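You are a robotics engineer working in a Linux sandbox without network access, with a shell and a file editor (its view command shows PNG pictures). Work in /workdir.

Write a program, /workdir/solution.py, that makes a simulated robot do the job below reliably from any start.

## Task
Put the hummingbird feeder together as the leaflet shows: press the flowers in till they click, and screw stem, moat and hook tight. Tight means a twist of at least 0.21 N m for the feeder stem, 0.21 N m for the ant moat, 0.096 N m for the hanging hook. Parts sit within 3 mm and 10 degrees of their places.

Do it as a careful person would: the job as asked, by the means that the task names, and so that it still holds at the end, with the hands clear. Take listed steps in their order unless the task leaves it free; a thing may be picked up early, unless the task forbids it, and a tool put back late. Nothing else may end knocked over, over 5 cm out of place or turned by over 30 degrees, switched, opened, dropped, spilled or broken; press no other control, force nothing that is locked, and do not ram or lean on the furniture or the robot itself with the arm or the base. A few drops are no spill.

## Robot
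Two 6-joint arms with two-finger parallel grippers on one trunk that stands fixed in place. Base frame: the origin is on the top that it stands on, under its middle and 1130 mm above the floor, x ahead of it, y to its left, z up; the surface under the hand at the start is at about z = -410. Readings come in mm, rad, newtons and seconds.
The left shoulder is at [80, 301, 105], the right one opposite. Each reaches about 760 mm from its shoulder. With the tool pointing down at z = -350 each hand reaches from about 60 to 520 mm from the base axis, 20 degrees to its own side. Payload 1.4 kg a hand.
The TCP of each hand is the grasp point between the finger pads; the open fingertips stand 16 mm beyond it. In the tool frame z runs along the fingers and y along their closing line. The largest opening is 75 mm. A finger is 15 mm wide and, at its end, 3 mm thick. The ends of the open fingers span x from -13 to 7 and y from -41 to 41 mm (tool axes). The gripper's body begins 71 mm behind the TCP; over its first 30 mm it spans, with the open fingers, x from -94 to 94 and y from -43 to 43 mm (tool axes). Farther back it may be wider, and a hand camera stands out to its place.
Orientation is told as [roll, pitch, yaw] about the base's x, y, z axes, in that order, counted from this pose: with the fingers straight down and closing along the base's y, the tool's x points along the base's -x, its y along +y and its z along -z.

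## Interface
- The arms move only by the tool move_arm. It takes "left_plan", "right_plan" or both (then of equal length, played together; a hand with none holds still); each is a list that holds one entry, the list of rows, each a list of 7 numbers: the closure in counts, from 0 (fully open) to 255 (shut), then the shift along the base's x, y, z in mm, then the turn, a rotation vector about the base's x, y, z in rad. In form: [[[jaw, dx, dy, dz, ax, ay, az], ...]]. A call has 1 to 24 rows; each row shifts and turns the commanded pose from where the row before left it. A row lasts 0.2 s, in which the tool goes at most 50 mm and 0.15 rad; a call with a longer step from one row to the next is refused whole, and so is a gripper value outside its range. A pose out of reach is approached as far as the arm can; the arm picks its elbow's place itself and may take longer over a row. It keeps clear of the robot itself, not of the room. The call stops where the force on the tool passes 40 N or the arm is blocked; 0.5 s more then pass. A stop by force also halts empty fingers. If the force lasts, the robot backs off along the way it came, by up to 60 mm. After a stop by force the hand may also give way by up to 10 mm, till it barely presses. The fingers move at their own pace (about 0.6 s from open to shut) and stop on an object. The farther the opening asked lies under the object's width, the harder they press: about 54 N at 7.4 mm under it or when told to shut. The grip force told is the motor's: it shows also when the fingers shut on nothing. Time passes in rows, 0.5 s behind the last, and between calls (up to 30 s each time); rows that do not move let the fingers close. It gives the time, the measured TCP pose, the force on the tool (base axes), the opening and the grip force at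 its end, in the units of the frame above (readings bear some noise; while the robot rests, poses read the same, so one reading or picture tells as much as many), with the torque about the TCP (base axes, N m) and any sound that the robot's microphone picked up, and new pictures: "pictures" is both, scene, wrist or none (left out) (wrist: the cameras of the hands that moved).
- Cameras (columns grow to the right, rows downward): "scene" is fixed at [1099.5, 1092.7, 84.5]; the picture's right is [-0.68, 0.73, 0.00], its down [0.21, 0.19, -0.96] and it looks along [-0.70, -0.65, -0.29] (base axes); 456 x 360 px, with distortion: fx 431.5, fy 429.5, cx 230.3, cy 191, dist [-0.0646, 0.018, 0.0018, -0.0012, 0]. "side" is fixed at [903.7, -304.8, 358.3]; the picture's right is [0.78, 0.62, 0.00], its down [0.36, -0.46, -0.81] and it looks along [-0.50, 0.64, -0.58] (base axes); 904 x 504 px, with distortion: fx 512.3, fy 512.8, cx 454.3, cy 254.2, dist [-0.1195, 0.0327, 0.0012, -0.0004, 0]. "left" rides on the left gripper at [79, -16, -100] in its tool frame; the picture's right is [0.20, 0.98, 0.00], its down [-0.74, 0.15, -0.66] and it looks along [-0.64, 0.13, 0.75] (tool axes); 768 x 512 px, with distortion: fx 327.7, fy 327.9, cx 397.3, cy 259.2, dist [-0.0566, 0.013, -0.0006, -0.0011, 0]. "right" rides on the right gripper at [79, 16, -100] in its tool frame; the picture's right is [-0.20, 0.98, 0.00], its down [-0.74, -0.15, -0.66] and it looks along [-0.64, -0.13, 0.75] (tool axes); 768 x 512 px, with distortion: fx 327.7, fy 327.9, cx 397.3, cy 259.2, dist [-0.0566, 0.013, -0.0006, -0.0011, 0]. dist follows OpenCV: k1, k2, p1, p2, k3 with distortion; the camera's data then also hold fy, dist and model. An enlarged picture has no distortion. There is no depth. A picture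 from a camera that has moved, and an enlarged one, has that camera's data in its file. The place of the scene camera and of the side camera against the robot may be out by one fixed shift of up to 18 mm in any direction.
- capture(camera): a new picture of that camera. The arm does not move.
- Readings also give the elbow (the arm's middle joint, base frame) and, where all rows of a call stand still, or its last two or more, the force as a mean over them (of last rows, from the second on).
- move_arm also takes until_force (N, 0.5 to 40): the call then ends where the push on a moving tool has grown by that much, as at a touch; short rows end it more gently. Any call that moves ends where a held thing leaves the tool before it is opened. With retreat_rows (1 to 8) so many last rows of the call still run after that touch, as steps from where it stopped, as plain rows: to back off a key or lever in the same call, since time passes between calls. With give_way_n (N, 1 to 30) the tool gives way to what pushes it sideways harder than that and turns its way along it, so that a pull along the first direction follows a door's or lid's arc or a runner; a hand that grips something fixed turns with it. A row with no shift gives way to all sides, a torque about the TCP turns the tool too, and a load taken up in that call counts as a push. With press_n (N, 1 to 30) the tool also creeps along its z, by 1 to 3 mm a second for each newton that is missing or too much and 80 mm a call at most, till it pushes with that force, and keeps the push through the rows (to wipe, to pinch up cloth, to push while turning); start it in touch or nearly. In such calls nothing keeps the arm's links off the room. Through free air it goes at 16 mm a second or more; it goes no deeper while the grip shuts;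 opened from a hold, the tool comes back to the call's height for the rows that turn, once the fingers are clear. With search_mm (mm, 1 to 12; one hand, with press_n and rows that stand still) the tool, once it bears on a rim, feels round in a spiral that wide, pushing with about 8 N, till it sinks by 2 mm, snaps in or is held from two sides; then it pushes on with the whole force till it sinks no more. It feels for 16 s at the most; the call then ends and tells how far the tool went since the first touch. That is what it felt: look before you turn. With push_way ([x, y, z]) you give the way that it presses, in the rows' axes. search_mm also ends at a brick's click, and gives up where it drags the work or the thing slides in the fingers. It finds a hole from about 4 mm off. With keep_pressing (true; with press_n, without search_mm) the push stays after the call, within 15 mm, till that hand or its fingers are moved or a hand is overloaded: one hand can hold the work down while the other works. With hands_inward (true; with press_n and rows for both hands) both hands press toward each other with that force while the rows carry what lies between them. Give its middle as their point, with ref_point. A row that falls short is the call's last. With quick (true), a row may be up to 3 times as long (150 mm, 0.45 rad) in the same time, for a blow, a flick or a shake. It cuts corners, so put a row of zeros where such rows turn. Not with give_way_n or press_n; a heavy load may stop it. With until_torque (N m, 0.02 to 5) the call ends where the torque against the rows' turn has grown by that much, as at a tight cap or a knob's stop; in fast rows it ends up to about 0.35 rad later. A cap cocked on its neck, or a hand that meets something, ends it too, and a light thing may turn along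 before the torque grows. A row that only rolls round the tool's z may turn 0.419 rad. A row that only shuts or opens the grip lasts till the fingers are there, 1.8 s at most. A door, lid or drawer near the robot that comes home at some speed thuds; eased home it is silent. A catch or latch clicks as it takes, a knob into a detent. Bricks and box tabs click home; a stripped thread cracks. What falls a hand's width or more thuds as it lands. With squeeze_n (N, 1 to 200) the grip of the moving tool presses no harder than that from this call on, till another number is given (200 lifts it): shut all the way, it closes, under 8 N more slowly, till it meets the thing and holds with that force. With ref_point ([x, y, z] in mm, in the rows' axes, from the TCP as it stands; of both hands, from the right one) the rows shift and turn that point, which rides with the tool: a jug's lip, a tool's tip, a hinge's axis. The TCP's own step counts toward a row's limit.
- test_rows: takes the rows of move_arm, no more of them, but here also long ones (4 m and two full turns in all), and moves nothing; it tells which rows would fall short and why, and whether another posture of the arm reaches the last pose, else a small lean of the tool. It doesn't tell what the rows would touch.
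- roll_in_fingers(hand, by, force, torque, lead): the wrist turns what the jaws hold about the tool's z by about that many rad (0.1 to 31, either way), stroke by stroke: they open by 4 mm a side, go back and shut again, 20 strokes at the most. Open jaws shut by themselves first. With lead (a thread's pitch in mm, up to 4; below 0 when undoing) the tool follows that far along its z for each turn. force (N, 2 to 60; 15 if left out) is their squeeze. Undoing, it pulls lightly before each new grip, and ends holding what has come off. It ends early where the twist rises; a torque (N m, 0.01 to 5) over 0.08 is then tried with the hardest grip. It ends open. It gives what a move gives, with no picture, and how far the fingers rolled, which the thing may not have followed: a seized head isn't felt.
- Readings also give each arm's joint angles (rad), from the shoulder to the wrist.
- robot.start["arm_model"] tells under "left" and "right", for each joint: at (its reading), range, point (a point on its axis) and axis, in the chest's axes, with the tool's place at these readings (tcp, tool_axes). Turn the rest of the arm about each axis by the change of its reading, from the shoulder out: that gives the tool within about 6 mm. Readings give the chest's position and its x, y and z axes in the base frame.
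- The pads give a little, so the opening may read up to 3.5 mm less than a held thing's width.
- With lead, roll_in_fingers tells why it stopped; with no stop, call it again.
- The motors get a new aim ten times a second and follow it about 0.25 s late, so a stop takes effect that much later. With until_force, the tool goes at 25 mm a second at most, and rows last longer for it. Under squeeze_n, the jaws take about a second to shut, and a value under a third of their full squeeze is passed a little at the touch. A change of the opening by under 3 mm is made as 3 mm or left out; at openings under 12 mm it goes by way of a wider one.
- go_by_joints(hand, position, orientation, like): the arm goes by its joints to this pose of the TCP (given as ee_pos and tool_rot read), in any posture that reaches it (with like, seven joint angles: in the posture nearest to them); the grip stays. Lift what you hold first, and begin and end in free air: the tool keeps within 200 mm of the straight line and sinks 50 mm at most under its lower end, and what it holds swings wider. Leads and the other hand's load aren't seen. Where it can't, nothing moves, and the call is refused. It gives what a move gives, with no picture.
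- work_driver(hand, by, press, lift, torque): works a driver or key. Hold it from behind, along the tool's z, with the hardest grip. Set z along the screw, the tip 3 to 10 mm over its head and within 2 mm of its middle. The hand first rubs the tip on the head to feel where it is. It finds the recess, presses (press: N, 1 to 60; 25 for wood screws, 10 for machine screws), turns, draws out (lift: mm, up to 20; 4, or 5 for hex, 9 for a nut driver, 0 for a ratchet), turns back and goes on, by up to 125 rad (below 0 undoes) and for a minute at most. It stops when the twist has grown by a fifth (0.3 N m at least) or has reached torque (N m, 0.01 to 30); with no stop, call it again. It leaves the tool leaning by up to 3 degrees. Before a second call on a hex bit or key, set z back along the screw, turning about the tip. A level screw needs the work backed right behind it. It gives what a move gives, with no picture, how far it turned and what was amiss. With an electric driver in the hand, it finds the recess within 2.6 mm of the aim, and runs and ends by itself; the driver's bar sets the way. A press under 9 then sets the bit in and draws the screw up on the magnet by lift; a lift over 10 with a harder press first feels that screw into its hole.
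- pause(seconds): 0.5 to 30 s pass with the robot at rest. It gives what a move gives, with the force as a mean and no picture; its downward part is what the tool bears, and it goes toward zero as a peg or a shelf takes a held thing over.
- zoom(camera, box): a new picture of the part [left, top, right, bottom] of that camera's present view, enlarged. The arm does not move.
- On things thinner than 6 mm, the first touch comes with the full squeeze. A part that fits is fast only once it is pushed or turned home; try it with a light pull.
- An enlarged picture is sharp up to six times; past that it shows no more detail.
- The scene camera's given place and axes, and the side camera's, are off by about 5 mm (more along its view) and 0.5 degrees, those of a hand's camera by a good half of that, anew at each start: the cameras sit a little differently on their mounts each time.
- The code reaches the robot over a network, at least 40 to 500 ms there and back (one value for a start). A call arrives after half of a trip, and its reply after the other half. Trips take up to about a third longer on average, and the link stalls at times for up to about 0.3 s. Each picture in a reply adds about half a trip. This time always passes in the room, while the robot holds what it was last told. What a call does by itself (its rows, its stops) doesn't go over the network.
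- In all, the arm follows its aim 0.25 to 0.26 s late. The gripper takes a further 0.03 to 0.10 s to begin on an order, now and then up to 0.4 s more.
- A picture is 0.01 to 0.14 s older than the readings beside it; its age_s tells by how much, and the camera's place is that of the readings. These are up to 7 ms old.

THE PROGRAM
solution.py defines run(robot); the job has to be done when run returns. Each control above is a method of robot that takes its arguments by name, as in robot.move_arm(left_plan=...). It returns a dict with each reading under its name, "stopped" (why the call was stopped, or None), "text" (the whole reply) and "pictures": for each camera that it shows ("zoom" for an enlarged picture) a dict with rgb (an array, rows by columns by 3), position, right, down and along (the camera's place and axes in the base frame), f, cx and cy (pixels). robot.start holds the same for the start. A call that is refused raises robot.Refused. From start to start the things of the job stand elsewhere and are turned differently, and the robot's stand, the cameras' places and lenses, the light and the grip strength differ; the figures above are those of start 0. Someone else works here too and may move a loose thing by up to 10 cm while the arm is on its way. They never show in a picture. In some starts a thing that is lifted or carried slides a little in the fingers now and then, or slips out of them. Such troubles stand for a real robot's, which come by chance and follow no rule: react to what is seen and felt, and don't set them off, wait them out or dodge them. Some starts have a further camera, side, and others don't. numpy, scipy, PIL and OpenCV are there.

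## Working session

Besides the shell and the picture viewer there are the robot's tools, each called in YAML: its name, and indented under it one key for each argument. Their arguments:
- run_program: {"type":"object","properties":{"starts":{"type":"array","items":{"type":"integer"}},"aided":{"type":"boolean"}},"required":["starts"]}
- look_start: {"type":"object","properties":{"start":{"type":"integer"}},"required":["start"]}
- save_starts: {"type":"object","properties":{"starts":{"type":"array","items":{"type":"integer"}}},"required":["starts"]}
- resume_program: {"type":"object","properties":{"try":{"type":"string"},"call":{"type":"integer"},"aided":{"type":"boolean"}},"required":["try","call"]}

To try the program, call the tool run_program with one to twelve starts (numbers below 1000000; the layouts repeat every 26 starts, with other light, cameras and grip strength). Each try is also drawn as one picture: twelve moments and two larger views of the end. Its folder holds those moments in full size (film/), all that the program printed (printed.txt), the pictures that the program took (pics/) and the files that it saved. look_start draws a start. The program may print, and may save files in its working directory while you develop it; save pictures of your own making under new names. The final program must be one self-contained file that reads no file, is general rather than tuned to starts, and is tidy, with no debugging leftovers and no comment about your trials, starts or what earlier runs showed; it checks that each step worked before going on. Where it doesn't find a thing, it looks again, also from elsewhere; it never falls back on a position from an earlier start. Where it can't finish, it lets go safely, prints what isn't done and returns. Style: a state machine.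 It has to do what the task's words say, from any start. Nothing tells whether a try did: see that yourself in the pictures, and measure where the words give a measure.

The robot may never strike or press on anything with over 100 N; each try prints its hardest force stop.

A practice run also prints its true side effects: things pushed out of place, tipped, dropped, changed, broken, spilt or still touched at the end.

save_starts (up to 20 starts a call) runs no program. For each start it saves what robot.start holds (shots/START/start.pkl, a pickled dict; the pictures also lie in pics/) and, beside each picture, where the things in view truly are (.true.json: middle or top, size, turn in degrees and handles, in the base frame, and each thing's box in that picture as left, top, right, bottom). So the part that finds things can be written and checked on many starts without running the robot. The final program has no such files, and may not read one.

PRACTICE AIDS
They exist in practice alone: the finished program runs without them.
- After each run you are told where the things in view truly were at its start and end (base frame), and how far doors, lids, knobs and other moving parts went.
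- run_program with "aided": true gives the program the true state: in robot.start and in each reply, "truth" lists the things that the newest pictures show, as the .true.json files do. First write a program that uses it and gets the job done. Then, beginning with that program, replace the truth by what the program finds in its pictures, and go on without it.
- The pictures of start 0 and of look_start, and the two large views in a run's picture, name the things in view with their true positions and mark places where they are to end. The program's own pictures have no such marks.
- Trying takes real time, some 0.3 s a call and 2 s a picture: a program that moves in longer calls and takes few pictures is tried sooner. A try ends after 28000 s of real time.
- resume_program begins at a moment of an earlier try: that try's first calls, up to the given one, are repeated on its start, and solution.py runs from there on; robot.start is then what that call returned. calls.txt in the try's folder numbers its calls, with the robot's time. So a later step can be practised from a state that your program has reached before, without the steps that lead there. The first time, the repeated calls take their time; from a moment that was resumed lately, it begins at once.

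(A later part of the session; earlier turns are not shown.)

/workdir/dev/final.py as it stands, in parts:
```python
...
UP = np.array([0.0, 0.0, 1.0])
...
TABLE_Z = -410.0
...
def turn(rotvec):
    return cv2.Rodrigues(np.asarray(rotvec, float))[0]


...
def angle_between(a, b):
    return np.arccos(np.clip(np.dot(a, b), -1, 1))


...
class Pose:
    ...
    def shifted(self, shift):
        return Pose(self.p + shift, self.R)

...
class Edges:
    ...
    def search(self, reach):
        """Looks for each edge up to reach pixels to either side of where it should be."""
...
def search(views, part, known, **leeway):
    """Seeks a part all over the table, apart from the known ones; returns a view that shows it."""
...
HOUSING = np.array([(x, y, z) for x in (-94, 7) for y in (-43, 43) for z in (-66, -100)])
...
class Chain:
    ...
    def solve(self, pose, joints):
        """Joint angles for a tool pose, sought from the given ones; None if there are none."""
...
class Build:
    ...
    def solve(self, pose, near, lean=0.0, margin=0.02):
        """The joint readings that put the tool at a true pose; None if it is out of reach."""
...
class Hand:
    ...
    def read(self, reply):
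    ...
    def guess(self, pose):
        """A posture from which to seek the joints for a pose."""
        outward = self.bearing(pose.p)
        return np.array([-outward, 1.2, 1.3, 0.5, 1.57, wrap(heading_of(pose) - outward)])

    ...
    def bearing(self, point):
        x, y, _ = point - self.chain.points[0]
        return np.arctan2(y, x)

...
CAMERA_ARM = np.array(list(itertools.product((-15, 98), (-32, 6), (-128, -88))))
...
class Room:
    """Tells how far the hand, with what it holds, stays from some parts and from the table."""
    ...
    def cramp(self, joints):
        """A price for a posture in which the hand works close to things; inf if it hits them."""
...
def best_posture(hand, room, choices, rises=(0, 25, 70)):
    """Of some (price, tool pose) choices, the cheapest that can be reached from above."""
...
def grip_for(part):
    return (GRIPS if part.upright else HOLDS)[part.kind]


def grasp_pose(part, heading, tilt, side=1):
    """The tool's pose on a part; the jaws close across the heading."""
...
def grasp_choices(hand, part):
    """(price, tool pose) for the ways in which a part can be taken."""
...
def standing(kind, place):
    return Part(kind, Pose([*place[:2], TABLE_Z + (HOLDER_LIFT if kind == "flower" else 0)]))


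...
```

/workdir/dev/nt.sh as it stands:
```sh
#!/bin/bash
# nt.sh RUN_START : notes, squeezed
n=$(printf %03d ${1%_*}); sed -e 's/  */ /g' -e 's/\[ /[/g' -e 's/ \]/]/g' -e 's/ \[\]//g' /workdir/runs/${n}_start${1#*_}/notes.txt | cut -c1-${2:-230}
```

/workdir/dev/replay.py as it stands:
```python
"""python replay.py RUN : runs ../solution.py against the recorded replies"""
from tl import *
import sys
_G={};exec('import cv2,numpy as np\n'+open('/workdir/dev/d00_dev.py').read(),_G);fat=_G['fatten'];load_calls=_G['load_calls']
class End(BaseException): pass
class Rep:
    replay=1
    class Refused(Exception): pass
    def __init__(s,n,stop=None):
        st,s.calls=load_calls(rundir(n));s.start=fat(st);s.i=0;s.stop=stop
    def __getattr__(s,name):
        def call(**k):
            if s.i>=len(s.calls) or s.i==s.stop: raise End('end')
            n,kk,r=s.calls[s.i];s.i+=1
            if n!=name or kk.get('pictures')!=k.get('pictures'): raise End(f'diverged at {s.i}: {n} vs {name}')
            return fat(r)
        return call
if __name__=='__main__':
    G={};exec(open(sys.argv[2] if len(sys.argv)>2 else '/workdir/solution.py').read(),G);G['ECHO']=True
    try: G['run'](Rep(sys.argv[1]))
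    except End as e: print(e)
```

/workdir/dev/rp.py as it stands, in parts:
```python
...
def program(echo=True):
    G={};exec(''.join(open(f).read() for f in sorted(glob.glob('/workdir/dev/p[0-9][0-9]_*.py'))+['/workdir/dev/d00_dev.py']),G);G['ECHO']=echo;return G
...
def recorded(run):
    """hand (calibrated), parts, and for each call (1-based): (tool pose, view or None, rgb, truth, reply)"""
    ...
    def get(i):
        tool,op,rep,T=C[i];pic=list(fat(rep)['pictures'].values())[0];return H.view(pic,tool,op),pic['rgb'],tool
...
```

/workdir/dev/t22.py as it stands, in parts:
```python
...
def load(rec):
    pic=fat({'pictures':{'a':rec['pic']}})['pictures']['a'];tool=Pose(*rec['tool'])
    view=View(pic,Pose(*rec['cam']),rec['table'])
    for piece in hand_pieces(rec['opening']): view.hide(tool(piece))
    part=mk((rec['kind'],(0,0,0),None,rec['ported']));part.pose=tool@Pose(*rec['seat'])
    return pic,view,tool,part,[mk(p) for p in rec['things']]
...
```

```bash
cd /workdir/dev; cat > t44.py <<'EOF'
import re,glob,sys
import numpy as np
for f in sorted(glob.glob('/workdir/runs/%03d_start*/notes.txt'%int(sys.argv[1]))):
    L=open(f).read().split('\n');T=[];o=[];n=0
    for l in L:
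        if '== TIGHTEN' in l: T=[];n+=1
        m=re.search(r'   tighten (\S+) (\S+)',l)
        if m: T.append((float(m.group(1)),float(m.group(2))))
        if 'tight after' in l: a=np.array(T);o.append('med %.2f max %.2f lag %3.0f n%d/%d'%(np.median(a[-5:,0]),a[:,0].max(),np.median(a[-3:,1]),len(a),n));n=0
    print(f.split('/')[-2],' | '.join(o))
EOF
python3 t44.py 33
```

```text
033_start300 med 0.31 max 0.31 lag  50 n14/1 | med 0.29 max 0.29 lag  50 n19/1 | med 0.20 max 0.21 lag  35 n15/2
033_start301 med 0.33 max 0.37 lag  49 n15/1 | med 0.28 max 0.28 lag  51 n18/1 | med 0.21 max 0.23 lag  39 n18/2
033_start302 med 0.30 max 0.39 lag  47 n26/1 | med 0.29 max 0.30 lag  38 n16/1 | med 0.17 max 0.18 lag  34 n14/1
033_start303 med 0.30 max 0.30 lag  32 n15/1 | med 0.29 max 0.30 lag  38 n15/1 | med 0.19 max 0.21 lag  31 n21/1
033_start304 med 0.30 max 0.36 lag  52 n18/1 | med 0.29 max 0.32 lag  54 n20/1 | med 0.17 max 0.20 lag  37 n17/2
033_start305 med 0.29 max 0.35 lag  54 n15/1 | med 0.31 max 0.34 lag  46 n16/3 | med 0.17 max 0.18 lag  36 n12/1
033_start306 med 0.29 max 0.30 lag  50 n16/1 | med 0.29 max 0.37 lag  49 n22/1 | med 0.18 max 0.27 lag  32 n12/1
033_start307 med 0.33 max 0.36 lag  44 n15/1 | med 0.29 max 0.33 lag  42 n20/1 | med 0.21 max 0.24 lag  30 n14/1
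033_start308 med 0.33 max 0.35 lag  44 n14/1 | med 0.29 max 0.30 lag  46 n17/1 | med 0.20 max 0.22 lag  35 n13/1
033_start309 med 0.32 max 0.38 lag  56 n15/4 | med 0.29 max 0.32 lag  57 n18/2 | med 0.21 max 0.28 lag  36 n12/2
033_start310 med 0.33 max 0.41 lag  50 n20/1 | med 0.29 max 0.34 lag  48 n19/1 | med 0.17 max 0.23 lag  33 n13/1
033_start311 med 0.30 max 0.31 lag  47 n14/1 | med 0.30 max 0.31 lag  50 n20/1 | med 0.18 max 0.25 lag  38 n17/2
```

```bash
cd /workdir/dev; cat p10_geom.py p30_vision.py
```

```text
"""Puts the hummingbird feeder together, with the left arm and the camera on its hand.

The hand first looks over the table; those pictures also tell the errors of the arm's readings.
Then a state machine (Job, at the end) takes the leaflet's steps in their order. Each part is found,
grasped, measured in the fingers, lowered onto the feeder and, if need be, pressed till it clicks or
screwed till it is tight. Lengths are in mm, angles in rad, places in the base frame.
"""

import contextlib
import copy
import enum
import functools
import itertools
from collections import namedtuple

import cv2
import numpy as np
from scipy.optimize import least_squares
from scipy.spatial import ConvexHull
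from scipy.spatial.transform import Rotation

UP = np.array([0.0, 0.0, 1.0])
DOWNWARD = np.diag([-1.0, 1.0, -1.0])      # tool axes with the fingers straight down
TABLE_Z = -410.0
TABLE = np.array([(215, -200), (605, 950)])    # corners of the area in which parts may be


# ---------------------------------------------------------------- geometry

def unit(v):
    v = np.asarray(v, float)
    return v / np.maximum(np.linalg.norm(v, axis=-1, keepdims=True), 1e-12)


def turn(rotvec):
    return cv2.Rodrigues(np.asarray(rotvec, float))[0]


def rotvec(matrix):
    return Rotation.from_matrix(matrix).as_rotvec()


def turn_onto(a, b):
    """The shortest turn that takes direction a to direction b."""
    axis = np.cross(a, b)
    return turn(unit(axis) * np.arctan2(np.linalg.norm(axis), np.dot(a, b)))


def angle_between(a, b):
    return np.arccos(np.clip(np.dot(a, b), -1, 1))


def wrap(angle, period=2 * np.pi):
    return (angle + period / 2) % period - period / 2


def squared_up(columns):
    """The turn nearest to three roughly orthogonal axes."""
    u, _, v = np.linalg.svd(np.transpose(columns))
    return u @ v


def but(things, *left_out):
    return [thing for thing in things if thing not in left_out]


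def circle(radius, z, count):
    angles = np.arange(count) * 2 * np.pi / count
    return np.c_[radius * np.cos(angles), radius * np.sin(angles), np.full(count, z)]


class Pose:
    """A rigid placement: axes R and origin p."""

    def __init__(self, p=(0, 0, 0), R=None):
        self.p = np.array(p, float)
        self.R = np.eye(3) if R is None else np.array(R, float)

    def __matmul__(self, other):
        R = self.R @ other.R
        square = 1.5 * R - 0.5 * R @ R.T @ R
        return Pose(self.p + self.R @ other.p, square)

    def __call__(self, points):
        return np.asarray(points, float) @ self.R.T + self.p

    @property
    def inverse(self):
        return Pose(-self.R.T @ self.p, self.R.T)

    @property
    def axis(self):
        return self.R[:, 2]

    @property
    def spin(self):
        return np.arctan2(self.R[1, 0], self.R[0, 0])

    def levelled(self, about=None):
        return self.turned(turn_onto(self.axis, UP), about)

    def shifted(self, shift):
        return Pose(self.p + shift, self.R)

    def slid(self, sight, rise):
        """The pose moved along a line of sight till it has risen by so much."""
        return self.shifted(sight * rise / sight[2])

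    def turned(self, R, about=None):
        about = self.p if about is None else about
        return Pose(about + R @ (self.p - about), R @ self.R)

    def nudged(self, step):
        return Pose(self.p + step[:3], turn(step[3:]) @ self.R)

    def step_to(self, other):
        return np.r_[other.p - self.p, rotvec(other.R @ self.R.T)]


# ---------------------------------------------------------------- pictures

def tone(colour):
    """Hue shares and a lightly weighted brightness, so that shadows change it little."""
    total = colour.sum(-1, keepdims=True) + 0.06
    return np.concatenate([(colour + 0.02) / total, 0.08 * np.log(total)], -1)


TONES = tone(np.array(list(COLOURS.values())))
ALIKE = {"yellow": ["brass"], "brass": ["yellow"], "white": ["clear"], "clear": ["white"]}


class View:
    """One picture with its camera; colours are relative to the table top's."""

    def __init__(self, picture, pose, table_colour):
        self.pose = pose
        self.focal = np.array([picture["f"], picture.get("fy", picture["f"])])
        self.centre = np.array([picture["cx"], picture["cy"]])
        self.dist = np.array(picture.get("dist", np.zeros(5)), float)
        self.colour = cv2.GaussianBlur(picture["rgb"].astype(np.float32), (0, 0), 0.8)
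        self.colour /= np.float32(table_colour)
        self.size = np.array(self.colour.shape[1::-1])
        self.hidden = np.zeros(self.colour.shape[:2], np.uint8)
        scores = tone(self.colour) @ np.float32(TONES.T) - np.float32((TONES ** 2).sum(1) / 2)
        self.nearest = scores.argmax(-1).astype(np.uint8)

    def project(self, points):
        q = self.pose.inverse(points)
        depth = np.maximum(q[..., 2], 1.0)
        x, y = np.clip(q[..., 0] / depth, -3, 3), np.clip(q[..., 1] / depth, -3, 3)
        k1, k2, p1, p2, k3 = self.dist
        r2 = x * x + y * y
        gain = 1 + r2 * (k1 + r2 * (k2 + r2 * k3))
        return self.centre + self.focal * np.stack(
            [x * gain + 2 * p1 * x * y + p2 * (r2 + 2 * x * x),
             y * gain + 2 * p2 * x * y + p1 * (r2 + 2 * y * y)], -1)

    def rays(self, pixels):
        matrix = np.diag([*self.focal, 1.0])
        matrix[:2, 2] = self.centre
        flat = cv2.undistortPoints(np.reshape(pixels, (-1, 1, 2)).astype(float), matrix, self.dist)
        return unit(np.c_[flat[:, 0], np.ones(len(flat))] @ self.pose.R.T)

    def scale(self, point):
        """Pixels to the millimetre at a point."""
        return self.focal[0] / max(self.pose.inverse(point)[2], 20.0)

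    def frames(self, point, margin):
        """Whether a point lies in the picture, or less than margin (mm) outside it."""
        beyond = np.abs(self.project(point) - self.size / 2) - self.size / 2
        return self.pose.inverse(point)[2] > 40 and beyond.max() < margin * self.scale(point)

    def shows(self, pixels):
        inside = np.all((pixels >= 2) & (pixels < self.size - 3), axis=-1)
        u, v = np.moveaxis(np.clip(pixels, 0, self.size - 1).astype(int), -1, 0)
        return inside & (self.hidden[v, u] == 0)

    def sample(self, pixels):
        """Colours at a two-dimensional array of pixels."""
        return cv2.remap(self.colour, pixels.astype(np.float32), None, cv2.INTER_LINEAR,
                         borderMode=cv2.BORDER_REPLICATE)

    def hide(self, points):
        """Leaves out of account what lies behind the hull of these points."""
        if np.all(self.pose.inverse(points)[:, 2] > 5):
            outline = cv2.convexHull(self.project(points).round().astype(np.int32))
            cv2.fillConvexPoly(self.hidden, outline, 1)
            cv2.polylines(self.hidden, [outline], True, 1, 4)

    def copy(self):
        view = copy.copy(self)
        view.hidden = self.hidden.copy()
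        return view

    def without(self, parts):
        view = self.copy()
        for part in parts:
            view.hide(part.contours(self.pose.p, 8.0)[0])
        return view

    def has_colour(self, points, name, strictly=False):
        """For each point: 1 if it is seen in that colour, -1 if in another, 0 if it is not seen."""
        right = np.isin(COLOUR_NAMES, [name] + ([] if strictly else ALIKE.get(name, [])))
        pixels = self.project(points) + 0.5
        u, v = np.moveaxis(np.clip(pixels, 0, self.size - 1).astype(int), -1, 0)
        return np.where(right[self.nearest[v, u]], 1, -1) * self.shows(pixels)


def spot(view, parts, radius, step=3.0):
    """Finds the level shift, within radius, for which the colours of some parts agree best.

    Returns that shift and the agreement, which is 1 at best.
    """
    eye, (middle, size) = view.pose.p, extent(parts)
    across = turn_onto(UP, unit(middle - eye))[:, :2]
    grid = np.mgrid[-1:1:48j, -1:1:48j].reshape(2, -1).T
    rays = unit(middle + 1.1 * (size + 6) * grid @ across.T - eye)
    reach, colour, _ = first_hit(parts, eye, rays)
    hit = np.isfinite(reach)
    border = cv2.dilate(np.uint8(hit.reshape(48, 48)), np.ones((7, 7), np.uint8)).ravel() > hit
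    points = eye + rays * np.where(hit, reach, np.linalg.norm(middle - eye))[:, None]
    colours, counts = np.unique(colour[hit], return_counts=True)
    groups = [(hit & (colour == c), c, np.sqrt(n)) for c, n in zip(colours, counts) if n > 8]
    total = sum(weight for *_, weight in groups)
    groups.append((border, colours[counts.argmax()], -total))
    offsets = np.arange(-(radius // step), radius // step + 1) * step
    shifts = np.stack(np.meshgrid(offsets, offsets, 0), -1).reshape(-1, 3)
    score = np.zeros(len(shifts))
    for chosen, c, weight in groups:
        probes = points[chosen]
        if len(probes):
            probes = probes[np.linspace(0, len(probes) - 1, min(len(probes), 50)).astype(int)]
            agreement = view.has_colour(shifts[:, None] + probes, COLOUR_NAMES[c], weight < 0)
            score += weight * agreement.mean(1)
    score /= 2 * total
    best = np.argmax(score - 0.03 * np.linalg.norm(shifts, axis=1) / radius)
    return shifts[best], score[best]


def find_spin(view, part):
    """Turns the part about its axis till its marks agree with the view; tells how well they do."""
    points, colour, sign, symmetry = MARKS[part.kind]
    angles = np.arange(60) * 2 * np.pi / 60 / symmetry
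    turned = np.array([points @ turn(UP * angle).T for angle in angles])
    score = sign * view.has_colour(part.pose(turned), colour).mean(1)
    peak = np.maximum(0, score - (score.max() + np.median(score)) / 2)
    peak *= np.abs(wrap(symmetry * (angles - angles[score.argmax()]))) < 1.3
    angle = np.angle(np.sum(peak * np.exp(1j * symmetry * angles))) / symmetry
    part.pose = part.pose @ Pose(R=turn(UP * angle))
    return (score.max() - score.min()) / 2


class Edges:
    """The changes of colour that some parts should cause in a view, and where they do."""

    def __init__(self, view, parts, others, spacing):
        eye = view.pose.p
        found = [part.contours(eye, spacing) for part in parts]
        points, tangents = (np.vstack(column) for column in zip(*found))
        seen = view.shows(view.project(points))
        points, tangents = points[seen], tangents[seen]
        across = unit(np.cross(points - eye, tangents))
        scene = [*parts, *others]
        t0, c0, _ = first_hit(scene, eye, unit(points - 0.08 * across - eye))
        t1, c1, _ = first_hit(scene, eye, unit(points + 0.08 * across - eye))
        if parts[0].kind == "flower":          # the holder may lie behind it
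            c0[np.isinf(t0)] = c1[np.isinf(t1)] = COLOUR_NAMES.index("wood")
        keep = (c0 != c1) & (np.minimum(t0, t1) > np.linalg.norm(points - eye, axis=1) - 2)
        self.view = view
        self.points = points[keep]
        self.change = TONES[c1[keep]] - TONES[c0[keep]]
        along = unit(view.project(self.points + 0.1 * tangents[keep]) - view.project(self.points))
        normal = along[:, ::-1] * [1, -1]
        aside = view.project(self.points + 0.1 * across[keep]) - view.project(self.points)
        self.normal = normal * np.sign(np.sum(normal * aside, 1))[:, None]

    def search(self, reach):
        """Looks for each edge up to reach pixels to either side of where it should be."""
        view = self.view
        offsets = np.arange(-int(reach) - 5, int(reach) + 6)
        start = view.project(self.points)
        line = start[:, None] + offsets[:, None] * self.normal[:, None]
        aside = 1.5 * (self.normal[:, ::-1] * [1, -1])[:, None]
        colour = sum(view.sample(line + k * aside) for k in (-1, 0, 1)) / 3
        strength = np.sum(self.change ** 2, 1)
        level = np.einsum("nsk,nk->ns", tone(colour), self.change / strength[:, None])
        rise = (level[:, 4:] - level[:, :-4])[:, 3:-3] * view.shows(line[:, 5:-5])
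        best = np.argmax(np.minimum(rise, 0.7 + 0.1 * rise)
                         * np.exp(-0.5 * (offsets[5:-5] / (1.2 * reach)) ** 2), 1)
        rows = np.arange(len(best))[:, None]
        self.found = rise[rows[:, 0], best] > 0.22
        window = colour[rows, best[:, None] + np.arange(1, 10)] ** 2
        span = window[:, -1] - window[:, 0]
        share = np.einsum("nsk,nk->ns", window - window[:, :1], span)
        share = np.clip(share / (np.sum(span ** 2, 1)[:, None] + 1e-9), 0, 1)
        offset = offsets[5 + best] + 4.5 - share.sum(1)
        self.pixels = start + offset[:, None] * self.normal
        self.weight = self.found * np.minimum(1, strength / 0.12 ** 2)
        self.plainness = np.minimum(1, strength / 0.04 ** 2) ** 2

    def misfit(self, points):
        return np.sum((self.view.project(points) - self.pixels) * self.normal, 1)


class Fit:
    """What a view tells of a pose: share and length of the agreeing edges, linear equations."""

    def __init__(self, pose, share=0.0, length=0.0, equations=np.zeros((7, 7))):
        self.pose, self.share, self.length = pose, share, length
        self.good = share > 0.5
        self.equations = np.linalg.qr(equations, mode="r")[:6]

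    def misfit(self, pose):
        return self.equations @ np.r_[self.pose.step_to(pose), 1]

    def slopes_about(self, point):
        """How the misfit grows with a shift, and with a turn about a point."""
        shift, twist = self.equations[:, :3], self.equations[:, 3:6]
        return np.c_[shift, twist + np.cross(self.pose.p - point, shift)]


def fit(view, parts, others=(), slack=6.0, shift=10.0, tilt=0.05, spin=0.01):
    """Moves the parts as one body onto their edges in the view.

    slack is how far (mm) they may be off in the picture; shift (mm), tilt and spin (rad) tell how
    well their pose is known. The first part's pose stands for the whole.
    """
    first = parts[0].pose
    seats = [first.inverse @ part.pose for part in parts]
    scale = view.scale(first.p)
    prior = np.diag(np.r_[np.ones(3) / np.square(shift), np.ones(3) / tilt ** 2])
    prior[3:, 3:] += np.outer(first.axis, first.axis) * (1 / spin ** 2 - 1 / tilt ** 2)
    spacing = np.clip(max(part.shape[:, 2].max() for part in parts) / 16, 0.8, 3.0)
    reach = max(slack * scale, 4)
    for _ in range(int(np.ceil(np.log(reach / 4) / np.log(1.7))) + 2):
        edges = Edges(view, parts, others, spacing)
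        if len(edges.points) < 12:
            return Fit(first)
        edges.search(reach)
        pose = parts[0].pose
        local = pose.inverse(edges.points)
        for cutoff in np.geomspace(1.5 * reach, max(reach / 2.5, 2.5), 4):
            error = edges.misfit(pose(local))
            slopes = np.stack([edges.misfit(pose.nudged(step)(local)) - error
                               for step in 1e-4 * np.eye(6)], 1) / 1e-4
            weight = edges.weight * np.maximum(0, 1 - (error / cutoff) ** 2) ** 2
            weight = weight / (0.5 * cutoff) ** 2 * min(1, 60 / (weight.sum() + 1e-9))
            information = slopes.T @ (weight[:, None] * slopes) + prior
            pull = slopes.T @ (weight * error) + prior @ first.step_to(pose)
            pose = pose.nudged(-np.linalg.solve(information, pull))
        for part, seat in zip(parts, seats):
            part.pose = pose @ seat
        reach = max(reach / 1.7, 4)
    error = edges.misfit(pose(local))
    agreeing = edges.plainness[edges.found & (np.abs(error) < max(1.5, 0.5 * scale))].sum()
    return Fit(pose, agreeing / edges.plainness.sum(), agreeing * spacing,
               np.sqrt(weight)[:, None] * np.c_[slopes, error])


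def measure(view, part, others, radius, sink=0.3, tilt=0.008):
    """Fits a part that stands within radius of where it is thought to be.

    It is left where it was unless the fit is good. A wide part may look a little too large or
    small; it is then fitted at another distance and slid back to its height.
    """
    before = part.pose
    if radius < 50 and not view.frames(part.middle, part.size / 3):
        return Fit(before)
    shift, score = spot(view, [part], radius) if radius else (0, 1)
    if score < (0.35 if radius > 50 and part.small else 0.15):
        return Fit(before)
    petalled = part.kind == "flower"
    for depth, start in itertools.product((sink,) if part.small or sink > 1 else (sink, 3.0),
                                          (shift, 0) if 0 < radius < 10 else (shift,)):
        part.pose, clear = before.shifted(start), view.copy()
        if part.kind == "hook":
            clear.hide(part.pose(WIRE_BALL))
        for slack in (5.0, 1.5):
            if petalled:
                find_spin(clear, part)
            result = fit(clear, [part], others, slack, np.array([8, 8, depth]), tilt,
                         spin=0.2 if petalled else 0.01)
        if result.good and result.length > 1.5 * part.radius:
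            if depth > sink:
                note("   resized", part.kind, result.share, part.pose.p - before.p)
                part.pose = part.pose.slid(part.middle - view.pose.p, before.p[2] - part.pose.p[2])
            return result
    part.pose = before
    return Fit(before)


def search(views, part, known, **leeway):
    """Seeks a part all over the table, apart from the known ones; returns a view that shows it."""
    found = []
    for view in views:
        masked = view.without(known)
        for x, y in itertools.product(range(250, 620, 120), range(-100, 870, 120)):
            trial = Part(part.kind, Pose([x, y, part.pose.p[2]], part.pose.R))
            if view.frames(trial.middle, 70):
                shift, score = spot(masked, [trial], 60, 4)
                found.append((score, trial.pose.shifted(shift), view))
    for score, pose, view in sorted(found, key=lambda entry: -entry[0])[:5]:
        trial = Part(part.kind, pose)
        if score > 0.35 and measure(view, trial, known, 0, **leeway).good:
            part.pose = trial.pose
            return view
    return None


def find_fingertip(view, point):
    """The pixel of a dark fingertip near a point; the view is given in tool axes."""
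    y, z = np.mgrid[-9:9:0.1, -18:12:0.1]
    plane = point + np.stack([0 * y, y, z], -1)
    colour = view.sample(view.project(plane))
    level = np.minimum(colour.max(-1) + 2 * np.ptp(colour, axis=-1), 1.0)
    dark = level < (np.percentile(level[:, :40], 20) + np.median(level[:, -40:])) / 2
    _, labels = cv2.connectedComponents(cv2.morphologyEx(np.uint8(dark), cv2.MORPH_OPEN,
                                                         np.ones((7, 7), np.uint8)))
    finger = labels == np.bincount(labels[:, :40].ravel(), dark[:, :40].ravel()).argmax()
    end = z[finger].max()
    cap = finger & (z > end - 0.8)
    if end > 11 or np.ptp(y[cap]) > 4.5:
        return None
    return view.project(point + [0, y[cap].mean(), end + 0.05])
```

```bash
cd /workdir/dev; cat t38.py; cat > t45.py <<'EOF'
# real nudges in aided runs: a thing that jumps between two replies while not near the hand
from rp import *
import sys,glob,pickle
for run in sys.argv[1:]:
  for d in sorted(glob.glob('/workdir/runs/%03d_start*'%int(run))):
    try: st,calls,*_=pickle.load(open(d+'/calls.pkl','rb'))
    except Exception as e: continue
    last={}
    for i,(n,k,r) in enumerate(calls):
        if not r.get('truth') or 'left_ee_pos' not in r: continue
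        now={}
        for t in r['truth']:
            now.setdefault(t['name'],[]).append(np.array(t['centre'][:2]+[t['foot_top_z'][0]],float))
        for nm,v in now.items():
            if len(v)==1 and nm in last and len(last[nm])==1 and nm!='flower port':
                a,b=last[nm][0],v[0]
                if np.linalg.norm((a-b)[:2])>15 and abs(a[2]+410)<2 and abs(b[2]+410)<2:
                    print(d.split('/')[-1],i,nm,a[:2],b[:2],'len %.0f'%np.linalg.norm(a-b),'dist %.0f -> %.0f'%(np.linalg.norm(a[:2]-[60,300]),np.linalg.norm(b[:2]-[60,300])),'hand',np.round(r['left_ee_pos']))
        last.update(now)
EOF
python3 t45.py 22 23 24 25 26 27 28 29 30 31 32 2>&1 | cut -c1-170 | head -60
```

```text
import glob,os,re
for d in sorted(glob.glob('/workdir/runs/0[23]*')):
    if not os.path.exists(d+'/notes.txt'): continue
    L=open(d+'/notes.txt').read().split('\n');st=None;closed=0;drop=-99
    for i,l in enumerate(L):
        m=re.match(r'\[(\d+)\] (.*)',l)
        if not m: continue
        n=int(m.group(1));t=m.group(2)
        if t.startswith('=='): st=t
        if t.startswith('closed'): closed=n
        if t.startswith('DROP'): drop=n
        if ('held thing left' in t or 'has slipped' in t) and n-drop>6:
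            lost=[x for x in L[i:i+5] if 'LOST' in x]
            print(os.path.basename(d),n,n-closed,st,re.sub(' +',' ',t[:45]),re.sub(' +',' ',lost[0])[-62:] if lost else '')
023_start12 120 feeder cover [305. 503.] [276. 590.] len 92 dist 318 -> 362 hand [ 307.  497. -355.]
023_start18 124 feeder cover [346. 527.] [347. 598.] len 71 dist 365 -> 414 hand [ 346.  528. -355.]
024_start104 283 feeder cover [308. 529.] [277. 588.] len 67 dist 338 -> 361 hand [ 307.  536. -354.]
024_start104 339 nectar dish [343. 366.] [342. 308.] len 58 dist 291 -> 282 hand [ 342.  308. -359.]
024_start105 325 nectar dish [331. 312.] [331. 251.] len 61 dist 271 -> 275 hand [ 331.  250. -361.]
024_start106 223 sun shade [303. 741.] [287. 828.] len 88 dist 504 -> 575 hand [ 294.  744. -334.]
024_start106 310 nectar dish [333. 354.] [334. 294.] len 60 dist 278 -> 274 hand [ 333.  294. -358.]
024_start107 312 nectar dish [312. 325.] [300. 342.] len 21 dist 253 -> 244 hand [ 314.  316. -351.]
024_start107 316 nectar dish [292. 350.] [295. 318.] len 32 dist 237 -> 236 hand [ 304.  264. -362.]
024_start107 318 nectar dish [296. 316.] [302. 297.] len 20 dist 237 -> 242 hand [ 307.  263. -366.]
024_start111 323 nectar dish [367. 300.] [365. 240.] len 60 dist 307 -> 311 hand [ 365.  239. -360.]
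025_start17 429 ant moat [455.  13.] [428.  98.] len 89 dist 488 -> 420 hand [ 454.   -1. -357.]
025_start3 432 hanging hook [409. 321.] [403. 335.] len 15 dist 350 -> 345 hand [ 410.  335. -284.]
025_start6 205 nectar dish [367. 357.] [348. 355.] len 19 dist 312 -> 293 hand [ 397.  355. -305.]
026_start130 18 nectar dish [343. 367.] [276. 373.] len 67 dist 291 -> 228 hand [ 459.  301. -240.]
026_start140 51 perch ring [298.  78.] [330. 129.] len 60 dist 325 -> 320 hand [ 381.   98. -357.]
026_start140 52 perch ring [330. 129.] [342. 149.] len 23 dist 320 -> 320 hand [ 382.   97. -368.]
027_start192 18 nectar dish [321. 307.] [308. 373.] len 67 dist 261 -> 259 hand [ 458.  301. -240.]
027_start197 121 feeder cover [314. 493.] [243. 461.] len 78 dist 319 -> 244 hand [ 312.  503. -355.]
027_start199 792 nectar dish [321. 365.] [283. 325.] len 55 dist 269 -> 224 hand [ 305.  364. -246.]
027_start207 429 feeder stem [473. 293.] [533. 292.] len 60 dist 413 -> 473 hand [ 472.  293. -284.]
028_start218 18 nectar dish [321. 307.] [316. 405.] len 98 dist 261 -> 277 hand [ 460.  300. -240.]
028_start220 82 perch ring [290. 137.] [196. 115.] len 97 dist 282 -> 230 hand [ 256.   66. -371.]
031_start240 51 perch ring [262. 116.] [202. 111.] len 60 dist 273 -> 236 hand [ 316.  182. -357.]
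031_start246 625 ant moat [386.  16.] [408.  90.] len 77 dist 432 -> 406 hand [ 390.   19. -359.]
031_start255 51 perch ring [315. 130.] [254. 142.] len 62 dist 306 -> 250 hand [ 355.  202. -361.]
031_start255 52 perch ring [254. 142.] [222. 149.] len 33 dist 250 -> 221 hand [ 358.  201. -369.]
032_start271 124 feeder cover [255. 490.] [289. 546.] len 66 dist 272 -> 336 hand [ 251.  505. -353.]
032_start273 121 feeder cover [315. 511.] [310. 563.] len 52 dist 331 -> 363 hand [ 311.  522. -353.]
032_start289 1053 nectar dish [371. 316.] [375. 239.] len 77 dist 311 -> 321 hand [ 376.  237. -222.]
```

```bash
cd /workdir/dev; cat > t46.py <<'EOF'
from rp import *
import sys,time
G=program(False)
H,P,C,get=recorded('33_300')
for kind,bear in (('shade',58),('moat',-38),('stem',0),('hook',10),('guard',-22),('cover',40),('ring',-45),('flower',30)):
    o=[]
    for dist in range(500,700,20):
        p=standing(kind,np.array([60,300,0])+turn(UP*np.radians(bear))@[dist,0,0])
        g=grip_for(p)
        pose=best_posture(H,Room(H,[],g.opening),grasp_choices(H,p))
        o.append('%d:%s'%(dist,'-' if pose is None else '%.0f'%np.degrees(angle_between(pose.axis,-UP))))
    print(kind,*o)
EOF
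time python3 t46.py
```

```text
[0] calibrated 1.24 0.53
[0] survey [1, 2, 3, 4, 3, 4, 2, 3, 4, 3, 6, 5, 6, 3, 2] 12
[0] calibrated 1.08 0.60
[0] survey [1, 2, 3, 5, 3, 5, 3, 3, 3, 3, 6, 5, 6, 3, 2] 12
[0] calibrated 1.09 0.62
[0] survey [1, 2, 3, 5, 3, 5, 3, 3, 3, 3, 6, 5, 6, 3, 2] 12
shade 500:20 520:25 540:35 560:45 580:- 600:- 620:- 640:- 660:- 680:-
moat 500:20 520:25 540:30 560:40 580:- 600:- 620:- 640:- 660:- 680:-
stem 500:0 520:20 540:25 560:30 580:35 600:40 620:45 640:- 660:- 680:-
hook 500:15 520:20 540:25 560:30 580:40 600:45 620:- 640:- 660:- 680:-
guard 500:20 520:25 540:30 560:40 580:- 600:- 620:- 640:- 660:- 680:-
cover 500:20 520:25 540:30 560:35 580:- 600:- 620:- 640:- 660:- 680:-
ring 500:0 520:0 540:0 560:25 580:35 600:- 620:- 640:- 660:- 680:-
flower 500:20 520:25 540:30 560:35 580:45 600:- 620:- 640:- 660:- 680:-
real	1m7.689s
user	1m10.873s
sys	0m0.360s
```

```bash
cd /workdir/dev; cat > t47.py <<'EOF'
from rp import *
import sys,time
H,P,C,get=recorded('33_300')
for kind,bear in (('shade',58),('moat',-38)):
  for dist in (570,580,600,620,640):
    p=standing(kind,np.array([60,300,0])+turn(UP*np.radians(bear))@[dist,0,0]);g=grip_for(p);room=Room(H,[],g.opening);out=H.bearing(p.pose.p)
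    print(kind,dist)
    for yaw in (0,30,60):
      o=[]
      for tilt in range(35,86,5):
        pose=grasp_pose(p,out+np.radians(yaw),np.radians(tilt))
        j=H.build.solve(pose,H.guess(pose),margin=0.03)
        if j is None: continue
        tool=H.build.tool(j);c=tool(np.vstack([HOUSING,CAMERA_ARM]))[:,2].min()-TABLE_Z;f=tool(np.vstack(room.pieces[1:5]))[:,2].min()-TABLE_Z
        o.append('%d(el %.2f h%.0f f%.0f)'%(tilt,j[2],c,f))
      print('   yaw',yaw,*o)
EOF
python3 t47.py; python3 - <<'EOF'
import glob,json,numpy as np
D={}
for f in glob.glob('/workdir/shots/*/pics/*scene*.true.json')+glob.glob('/workdir/shots/*/*scene*.true.json'):
    T=json.load(open(f))
    T=T if isinstance(T,list) else T.get('things',T)
    for t in T:
        if 'centre' in t: D.setdefault(t['name'],set()).add(round(float(np.hypot(t['centre'][0]-60,t['centre'][1]-300))))
for k,v in D.items(): print(k,sorted(v)[::max(1,len(v)//12)],max(v))
EOF
```

```text
shade 570
   yaw 0 35(el 0.62 h59 f27) 40(el 0.82 h47 f26) 45(el 0.94 h34 f26) 50(el 1.01 h22 f26) 55(el 1.05 h10 f26) 60(el 1.05 h-2 f26) 65(el 1.03 h-14 f25)
   yaw 30 40(el 0.59 h47 f26) 45(el 0.74 h34 f26) 50(el 0.82 h22 f26) 55(el 0.86 h10 f26) 60(el 0.87 h-2 f26) 65(el 0.83 h-14 f25)
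   yaw 60
shade 580
   yaw 0 40(el 0.69 h47 f26) 45(el 0.83 h34 f26) 50(el 0.92 h22 f26) 55(el 0.96 h10 f26) 60(el 0.97 h-2 f26) 65(el 0.95 h-14 f25)
   yaw 30 45(el 0.58 h34 f26) 50(el 0.70 h22 f26) 55(el 0.75 h10 f26) 60(el 0.76 h-2 f26)
   yaw 60
shade 600
   yaw 0 45(el 0.54 h34 f26) 50(el 0.69 h22 f26) 55(el 0.76 h10 f26) 60(el 0.79 h-2 f26)
   yaw 30
   yaw 60
shade 620
   yaw 0
   yaw 30
   yaw 60
shade 640
   yaw 0
   yaw 30
   yaw 60
moat 570
   yaw 0 40(el 0.68 h31 f11) 45(el 0.82 h19 f11) 50(el 0.90 h6 f10) 55(el 0.93 h-6 f10) 60(el 0.93 h-18 f10)
   yaw 30 45(el 0.56 h19 f11) 50(el 0.67 h6 f10) 55(el 0.72 h-6 f10)
   yaw 60
moat 580
   yaw 0 40(el 0.49 h31 f11) 45(el 0.69 h19 f11) 50(el 0.79 h6 f10) 55(el 0.84 h-6 f10)
   yaw 30
   yaw 60
moat 600
   yaw 0
   yaw 30
   yaw 60
moat 620
   yaw 0
   yaw 30
   yaw 60
moat 640
   yaw 0
   yaw 30
   yaw 60
nectar dish [253, 257, 258, 259, 261, 262, 266, 271, 273, 279, 282, 285, 289, 290, 291, 305, 307, 309, 311, 314, 320, 324] 324
perch ring [269, 280, 289, 294, 303, 310, 318, 323, 329, 335, 340, 362] 366
insect guard [431, 440, 448, 450, 451, 452, 453, 454, 456, 457, 459, 461, 462, 463, 466, 469, 470, 472, 474, 478, 479, 482] 482
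feeder cover [272, 275, 298, 301, 305, 312, 313, 318, 319, 321, 322, 323, 326, 331, 332, 336, 338, 348, 352, 365] 365
sun shade [485, 489, 495, 499, 500, 502, 504, 511, 514, 516, 518, 521, 523, 529, 533, 540, 558, 564, 565] 565
flower port [382, 400, 412, 419, 427, 437, 444, 453, 463, 470, 480, 489, 503, 539] 539
feeder stem [310, 395, 411, 414, 418, 424, 435, 448, 459, 475, 486, 492, 495] 495
ant moat [440, 460, 469, 479, 481, 486, 488, 490, 491, 492, 497, 502, 507, 511, 512, 515, 517, 522, 526, 532, 533, 537, 539] 539
hanging hook [333, 382, 393, 406, 419, 438, 445, 460, 464, 471, 486, 489] 492
```

```bash
cd /workdir/dev; cat > t48.py <<'EOF'
from rp import *
import sys,time
H,P,C,get=recorded('33_300')
print(H.chain.limits.T, H.build.errors[3:9])
for kind,bear in (('shade',58),('moat',-38)):
  for dist in (570,580,590,600):
    p=standing(kind,np.array([60,300,0])+turn(UP*np.radians(bear))@[dist,0,0]);g=grip_for(p);room=Room(H,[],g.opening);out=H.bearing(p.pose.p)
    print(kind,dist)
    for tilt in range(35,56,5):
      o=[]
      for rise in (0,25,50,70):
        pose=grasp_pose(p,out,np.radians(tilt)).shifted(UP*rise)
        j=H.build.solve(pose,H.guess(pose),margin=-1)
        o.append('-' if j is None else '%s c%.1f'%(j[1:4],room.cramp(j)))
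      print('   ',tilt,*o)
EOF
python3 t48.py
```

```text
[[-2.58 -1.54  0.03 -1.54  0.03 -2.06]
 [ 3.02  2.06  3.05  1.54  3.11  2.06]] [ 0.    0.01 -0.01 -0.05 -0.01  0.09]
shade 570
    35 [1.9  0.62 0.04] cinf [ 1.76  0.82 -0.02] c0.3 [ 1.65  0.95 -0.04] c0.3 [ 1.57  1.04 -0.05] c0.3
    40 [ 1.84  0.82 -0.19] cinf [ 1.72  0.97 -0.22] c0.3 [ 1.62  1.09 -0.24] c0.3 [ 1.54  1.17 -0.24] c0.3
    45 [ 1.83  0.94 -0.38] cinf [ 1.71  1.08 -0.41] c0.3 [ 1.61  1.19 -0.42] c0.3 [ 1.53  1.27 -0.42] c0.3
    50 [ 1.84  1.01 -0.55] cinf [ 1.72  1.15 -0.58] c0.3 [ 1.62  1.26 -0.59] c0.3 [ 1.55  1.34 -0.59] c0.3
    55 [ 1.86  1.05 -0.7 ] cinf [ 1.75  1.19 -0.74] c0.3 [ 1.65  1.31 -0.75] c0.3 [ 1.57  1.39 -0.76] c0.3
shade 580
    35 [2.03 0.33 0.2 ] cinf [1.82 0.68 0.06] cinf [1.69 0.84 0.02] c0.3 [1.61 0.94 0.01] c0.3
    40 [ 1.89  0.69 -0.11] cinf [ 1.76  0.87 -0.16] c0.3 [ 1.65  1.01 -0.18] c0.3 [ 1.57  1.09 -0.19] c0.3
    45 [ 1.86  0.83 -0.32] cinf [ 1.74  0.99 -0.35] c0.3 [ 1.64  1.12 -0.37] c0.3 [ 1.56  1.2  -0.38] c0.3
    50 [ 1.87  0.92 -0.49] cinf [ 1.75  1.07 -0.53] c0.3 [ 1.64  1.19 -0.54] c0.3 [ 1.57  1.28 -0.55] c0.3
    55 [ 1.89  0.96 -0.65] cinf [ 1.77  1.12 -0.69] cinf [ 1.67  1.24 -0.71] c0.3 [ 1.59  1.33 -0.71] c0.3
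shade 590
    35 - [1.91 0.47 0.18] cinf [1.75 0.71 0.1 ] c0.3 [1.65 0.83 0.08] c0.3
    40 [ 1.98  0.49 -0.  ] cinf [ 1.81  0.75 -0.09] cinf [ 1.69  0.9  -0.12] c0.3 [ 1.61  1.   -0.13] c0.3
    45 [ 1.91  0.71 -0.24] cinf [ 1.78  0.9  -0.29] cinf [ 1.67  1.03 -0.32] c0.3 [ 1.59  1.12 -0.33] c0.3
    50 [ 1.9   0.82 -0.43] cinf [ 1.78  0.99 -0.47] cinf [ 1.67  1.12 -0.49] c0.3 [ 1.59  1.21 -0.5 ] c0.3
    55 [ 1.92  0.87 -0.59] cinf [ 1.8   1.04 -0.63] cinf [ 1.69  1.17 -0.66] c0.3 [ 1.61  1.26 -0.67] c0.3
shade 600
    35 - - [1.83 0.52 0.21] cinf [1.72 0.68 0.16] c0.3
    40 - [1.88 0.59 0.  ] cinf [ 1.74  0.79 -0.05] c0.3 [ 1.65  0.9  -0.07] c0.3
    45 [ 1.99  0.54 -0.14] cinf [ 1.82  0.78 -0.22] cinf [ 1.7   0.94 -0.26] c0.3 [ 1.62  1.03 -0.27] c0.3
    50 [ 1.95  0.69 -0.35] cinf [ 1.81  0.89 -0.41] cinf [ 1.7   1.04 -0.44] c0.3 [ 1.62  1.13 -0.45] c0.3
    55 [ 1.96  0.76 -0.52] cinf [ 1.83  0.96 -0.58] cinf [ 1.72  1.1  -0.61] c0.3 [ 1.63  1.19 -0.62] c0.3
moat 570
    35 [2.07 0.34 0.16] c1.0 [1.86 0.7  0.02] c0.3 [ 1.73  0.87 -0.03] c0.3 [ 1.64  0.97 -0.04] c0.3
    40 [ 1.95  0.68 -0.14] c0.3 [ 1.81  0.88 -0.2 ] c0.3 [ 1.69  1.02 -0.23] c0.3 [ 1.61  1.11 -0.24] c0.3
    45 [ 1.92  0.82 -0.34] c0.4 [ 1.79  0.99 -0.39] c0.3 [ 1.69  1.12 -0.41] c0.3 [ 1.61  1.21 -0.42] c0.3
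    50 [ 1.93  0.9  -0.52] c0.8 [ 1.81  1.06 -0.56] c0.3 [ 1.7   1.19 -0.58] c0.3 [ 1.62  1.28 -0.59] c0.3
    55 [ 1.96  0.93 -0.67] cinf [ 1.83  1.1  -0.71] c0.4 [ 1.73  1.23 -0.74] c0.3 [ 1.65  1.32 -0.75] c0.3
moat 580
    35 - [1.94 0.51 0.12] c0.5 [1.78 0.74 0.05] c0.3 [1.69 0.86 0.02] c0.3
    40 [ 2.03  0.49 -0.03] c0.6 [ 1.85  0.76 -0.13] c0.3 [ 1.73  0.92 -0.17] c0.3 [ 1.65  1.02 -0.18] c0.3
    45 [ 1.97  0.69 -0.27] c0.4 [ 1.83  0.89 -0.33] c0.3 [ 1.72  1.04 -0.36] c0.3 [ 1.63  1.13 -0.37] c0.3
    50 [ 1.96  0.79 -0.45] c0.8 [ 1.83  0.98 -0.5 ] c0.3 [ 1.72  1.12 -0.53] c0.3 [ 1.64  1.21 -0.54] c0.3
    55 [ 1.99  0.84 -0.61] cinf [ 1.86  1.02 -0.66] c0.4 [ 1.75  1.16 -0.69] c0.3 [ 1.66  1.26 -0.71] c0.3
moat 590
    35 - - [1.85 0.57 0.14] c0.4 [1.74 0.73 0.1 ] c0.3
    40 - [ 1.92  0.6  -0.04] c0.4 [ 1.78  0.81 -0.1 ] c0.3 [ 1.68  0.92 -0.12] c0.3
    45 [ 2.05  0.51 -0.17] c0.6 [ 1.87  0.78 -0.26] c0.3 [ 1.75  0.95 -0.3 ] c0.3 [ 1.66  1.05 -0.32] c0.3
    50 [ 2.02  0.66 -0.37] c0.8 [ 1.87  0.88 -0.44] c0.3 [ 1.75  1.04 -0.48] c0.3 [ 1.67  1.13 -0.49] c0.3
    55 [ 2.03  0.73 -0.54] cinf [ 1.89  0.94 -0.61] c0.4 [ 1.77  1.09 -0.64] c0.3 [ 1.69  1.19 -0.66] c0.3
moat 600
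    35 - - - [1.82 0.55 0.2 ] c0.5
    40 - - [ 1.84  0.67 -0.02] c0.3 [ 1.73  0.81 -0.06] c0.3
    45 - [ 1.93  0.64 -0.18] c0.3 [ 1.79  0.84 -0.24] c0.3 [ 1.7   0.95 -0.26] c0.3
    50 [ 2.1   0.47 -0.26] c1.1 [ 1.91  0.77 -0.38] c0.3 [ 1.78  0.95 -0.42] c0.3 [ 1.69  1.05 -0.44] c0.3
    55 [ 2.09  0.58 -0.45] cinf [ 1.92  0.84 -0.54] c0.4 [ 1.8   1.01 -0.59] c0.3 [ 1.71  1.12 -0.61] c0.3
```

```bash
cd /workdir/dev; python3 t38.py | cut -c1-200; for s in 300 301 302 303 304 305 306 307 308 309 310 311; do echo "== $s"; ./nt.sh 33_$s 200 | python3 -c "
import sys,re
for l in sys.stdin:
    m=re.search(r'\] look \d+ \[([^\]]*)\]',l) or re.search(r'\] held \d+ \S+ \[([^\]]*)\]',l) or re.search(r'\] feeder \d+ \w+ \d+ \S+ \d+ \[([^\]]*)\]',l)
    if m:
        v=[float(x) for x in m.group(1).split()]
        if sum(x*x for x in v)**.5>(3.5 if 'held' in l else 15): print('  ',l.strip()[:110])
    if re.search('== (SET_DOWN|SEEK|MAKE_ROOM)',l): print('  ',l.strip())
"; done
```

```text
022_start12 59 1 == GRASP ring ! ['stopped in row 6 (left hand): the held th [60] LOST T(289 134 z0 y92 t0) [264.03 53.91 65.95]
023_start12 131 1 == GRASP cover ! ['stopped in row 6 (left hand): the held th [132] LOST T(275 594 z0 y83 t0) [292.36 590.4 70.04]
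023_start12 158 3 == CARRY cover ! ['stopped in row 5 (left hand): the held th [159] LOST T(261 600 z0 y83 t0) [289.39 593.18 148.17]
023_start12 185 1 == GRASP cover ! ['stopped in row 6 (left hand): the held th [186] LOST T(261 601 z0 y83 t0) [278.85 603.2 71.58]
023_start18 739 1 == GRASP hook ! ['stopped in row 6 (left hand): the held th [740] LOST T(523 320 z0 y93 t0) [524.53 319.71 99.59]
024_start105 237 1 None ! ['stopped in row 6 (left hand): the held th 
025_start12 694 3 == SET_DOWN stem ! ['stopped in row 15 (left hand): the held t 
025_start17 625 2 == GRASP hook SETBACK the hook has slipped out of the finge [626] LOST T(405 341 z-19 y122 t91) [326.63 384.61 102. ]
025_start22 468 9 == RECOVER hook ! ['heard: thud', 'stopped in row 1 (left han [468] LOST T(493 266 z-22 y-149 t100) [349.16 411.48 142.07]
026_start144 122 1 == GRASP cover ! ['stopped in row 6 (left hand): the held th [123] LOST T(291 538 z0 y90 t0) [295.23 529.75 72.87]
026_start151 639 3 == SET_DOWN moat ! ['heard: thud', 'stopped in row 9 (left han [640] LOST T(382 -6 z0 y77 t0) [303.44 21.94 135.68]
027_start186 562 1 == GRASP shade ! ['stopped in row 5 (left hand): the held th [563] LOST T(309 729 z0 y58 t0) [308.48 727.9 79.7 ]
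027_start207 430 1 == GRASP stem ! ['stopped in row 6 (left hand): the held th [431] LOST T(534 292 z-36 y89 t92) [478.57 290.84 126.24]
028_start226 630 3 == SET_DOWN moat ! ['stopped in row 6 (left hand): the held th [631] LOST T(532 72 z-1 y-170 t149) [455.09 -0.99 110.07]
028_start226 726 3 == SET_DOWN moat ! ['stopped in row 22 (left hand): the held t [727] LOST T(518 77 z0 y-53 t0) [372.74 192.42 130.61]
031_start261 125 1 == GRASP cover ! ['stopped in row 6 (left hand): the held th [126] LOST T(282 516 z0 y96 t0) [288.27 510.35 72.47]
032_start274 506 3 == SET_DOWN stem ! ['stopped in row 17 (left hand): the held t [507] LOST T(313 55 z-36 y134 t92) [363.78 82.68 138.49]
== 300
   [545] look 25 [38.44 58.86 -0.45] 0.00 yaw 0.00 tilt 20.00
   [556] == SET_DOWN shade
   [611] == SET_DOWN moat
== 301
   [60] held 3 0.92 [-2.8 3.58 -0.] [-0.21 -0.06] [298.38 96.13 43.38]
== 302
   [60] held 3 0.94 [1.93 -7.26 0.] [-0.42 -0.26] [248.54 39.14 43.4]
== 303
== 304
   [124] look 25 [38.5 75.65 0.12] 13.77 yaw 0.00 tilt -0.00
   [623] == SET_DOWN moat
== 305
   [597] == SET_DOWN moat
== 306
   [326] == SEEK flower
== 307
   [60] held 3 0.89 [-3.37 2.57 -0.] [-0.03 -0.12] [304.55 124.89 44.5]
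== 308
== 309
== 310
   [60] held 3 0.87 [-2.79 2.53 -0.] [-0.38 -0.17] [277.16 95.85 42.51]
== 311
   [60] held 3 0.93 [-3.43 2.32 0.] [-0.43 -0.26] [297.15 56.72 43.98]
```

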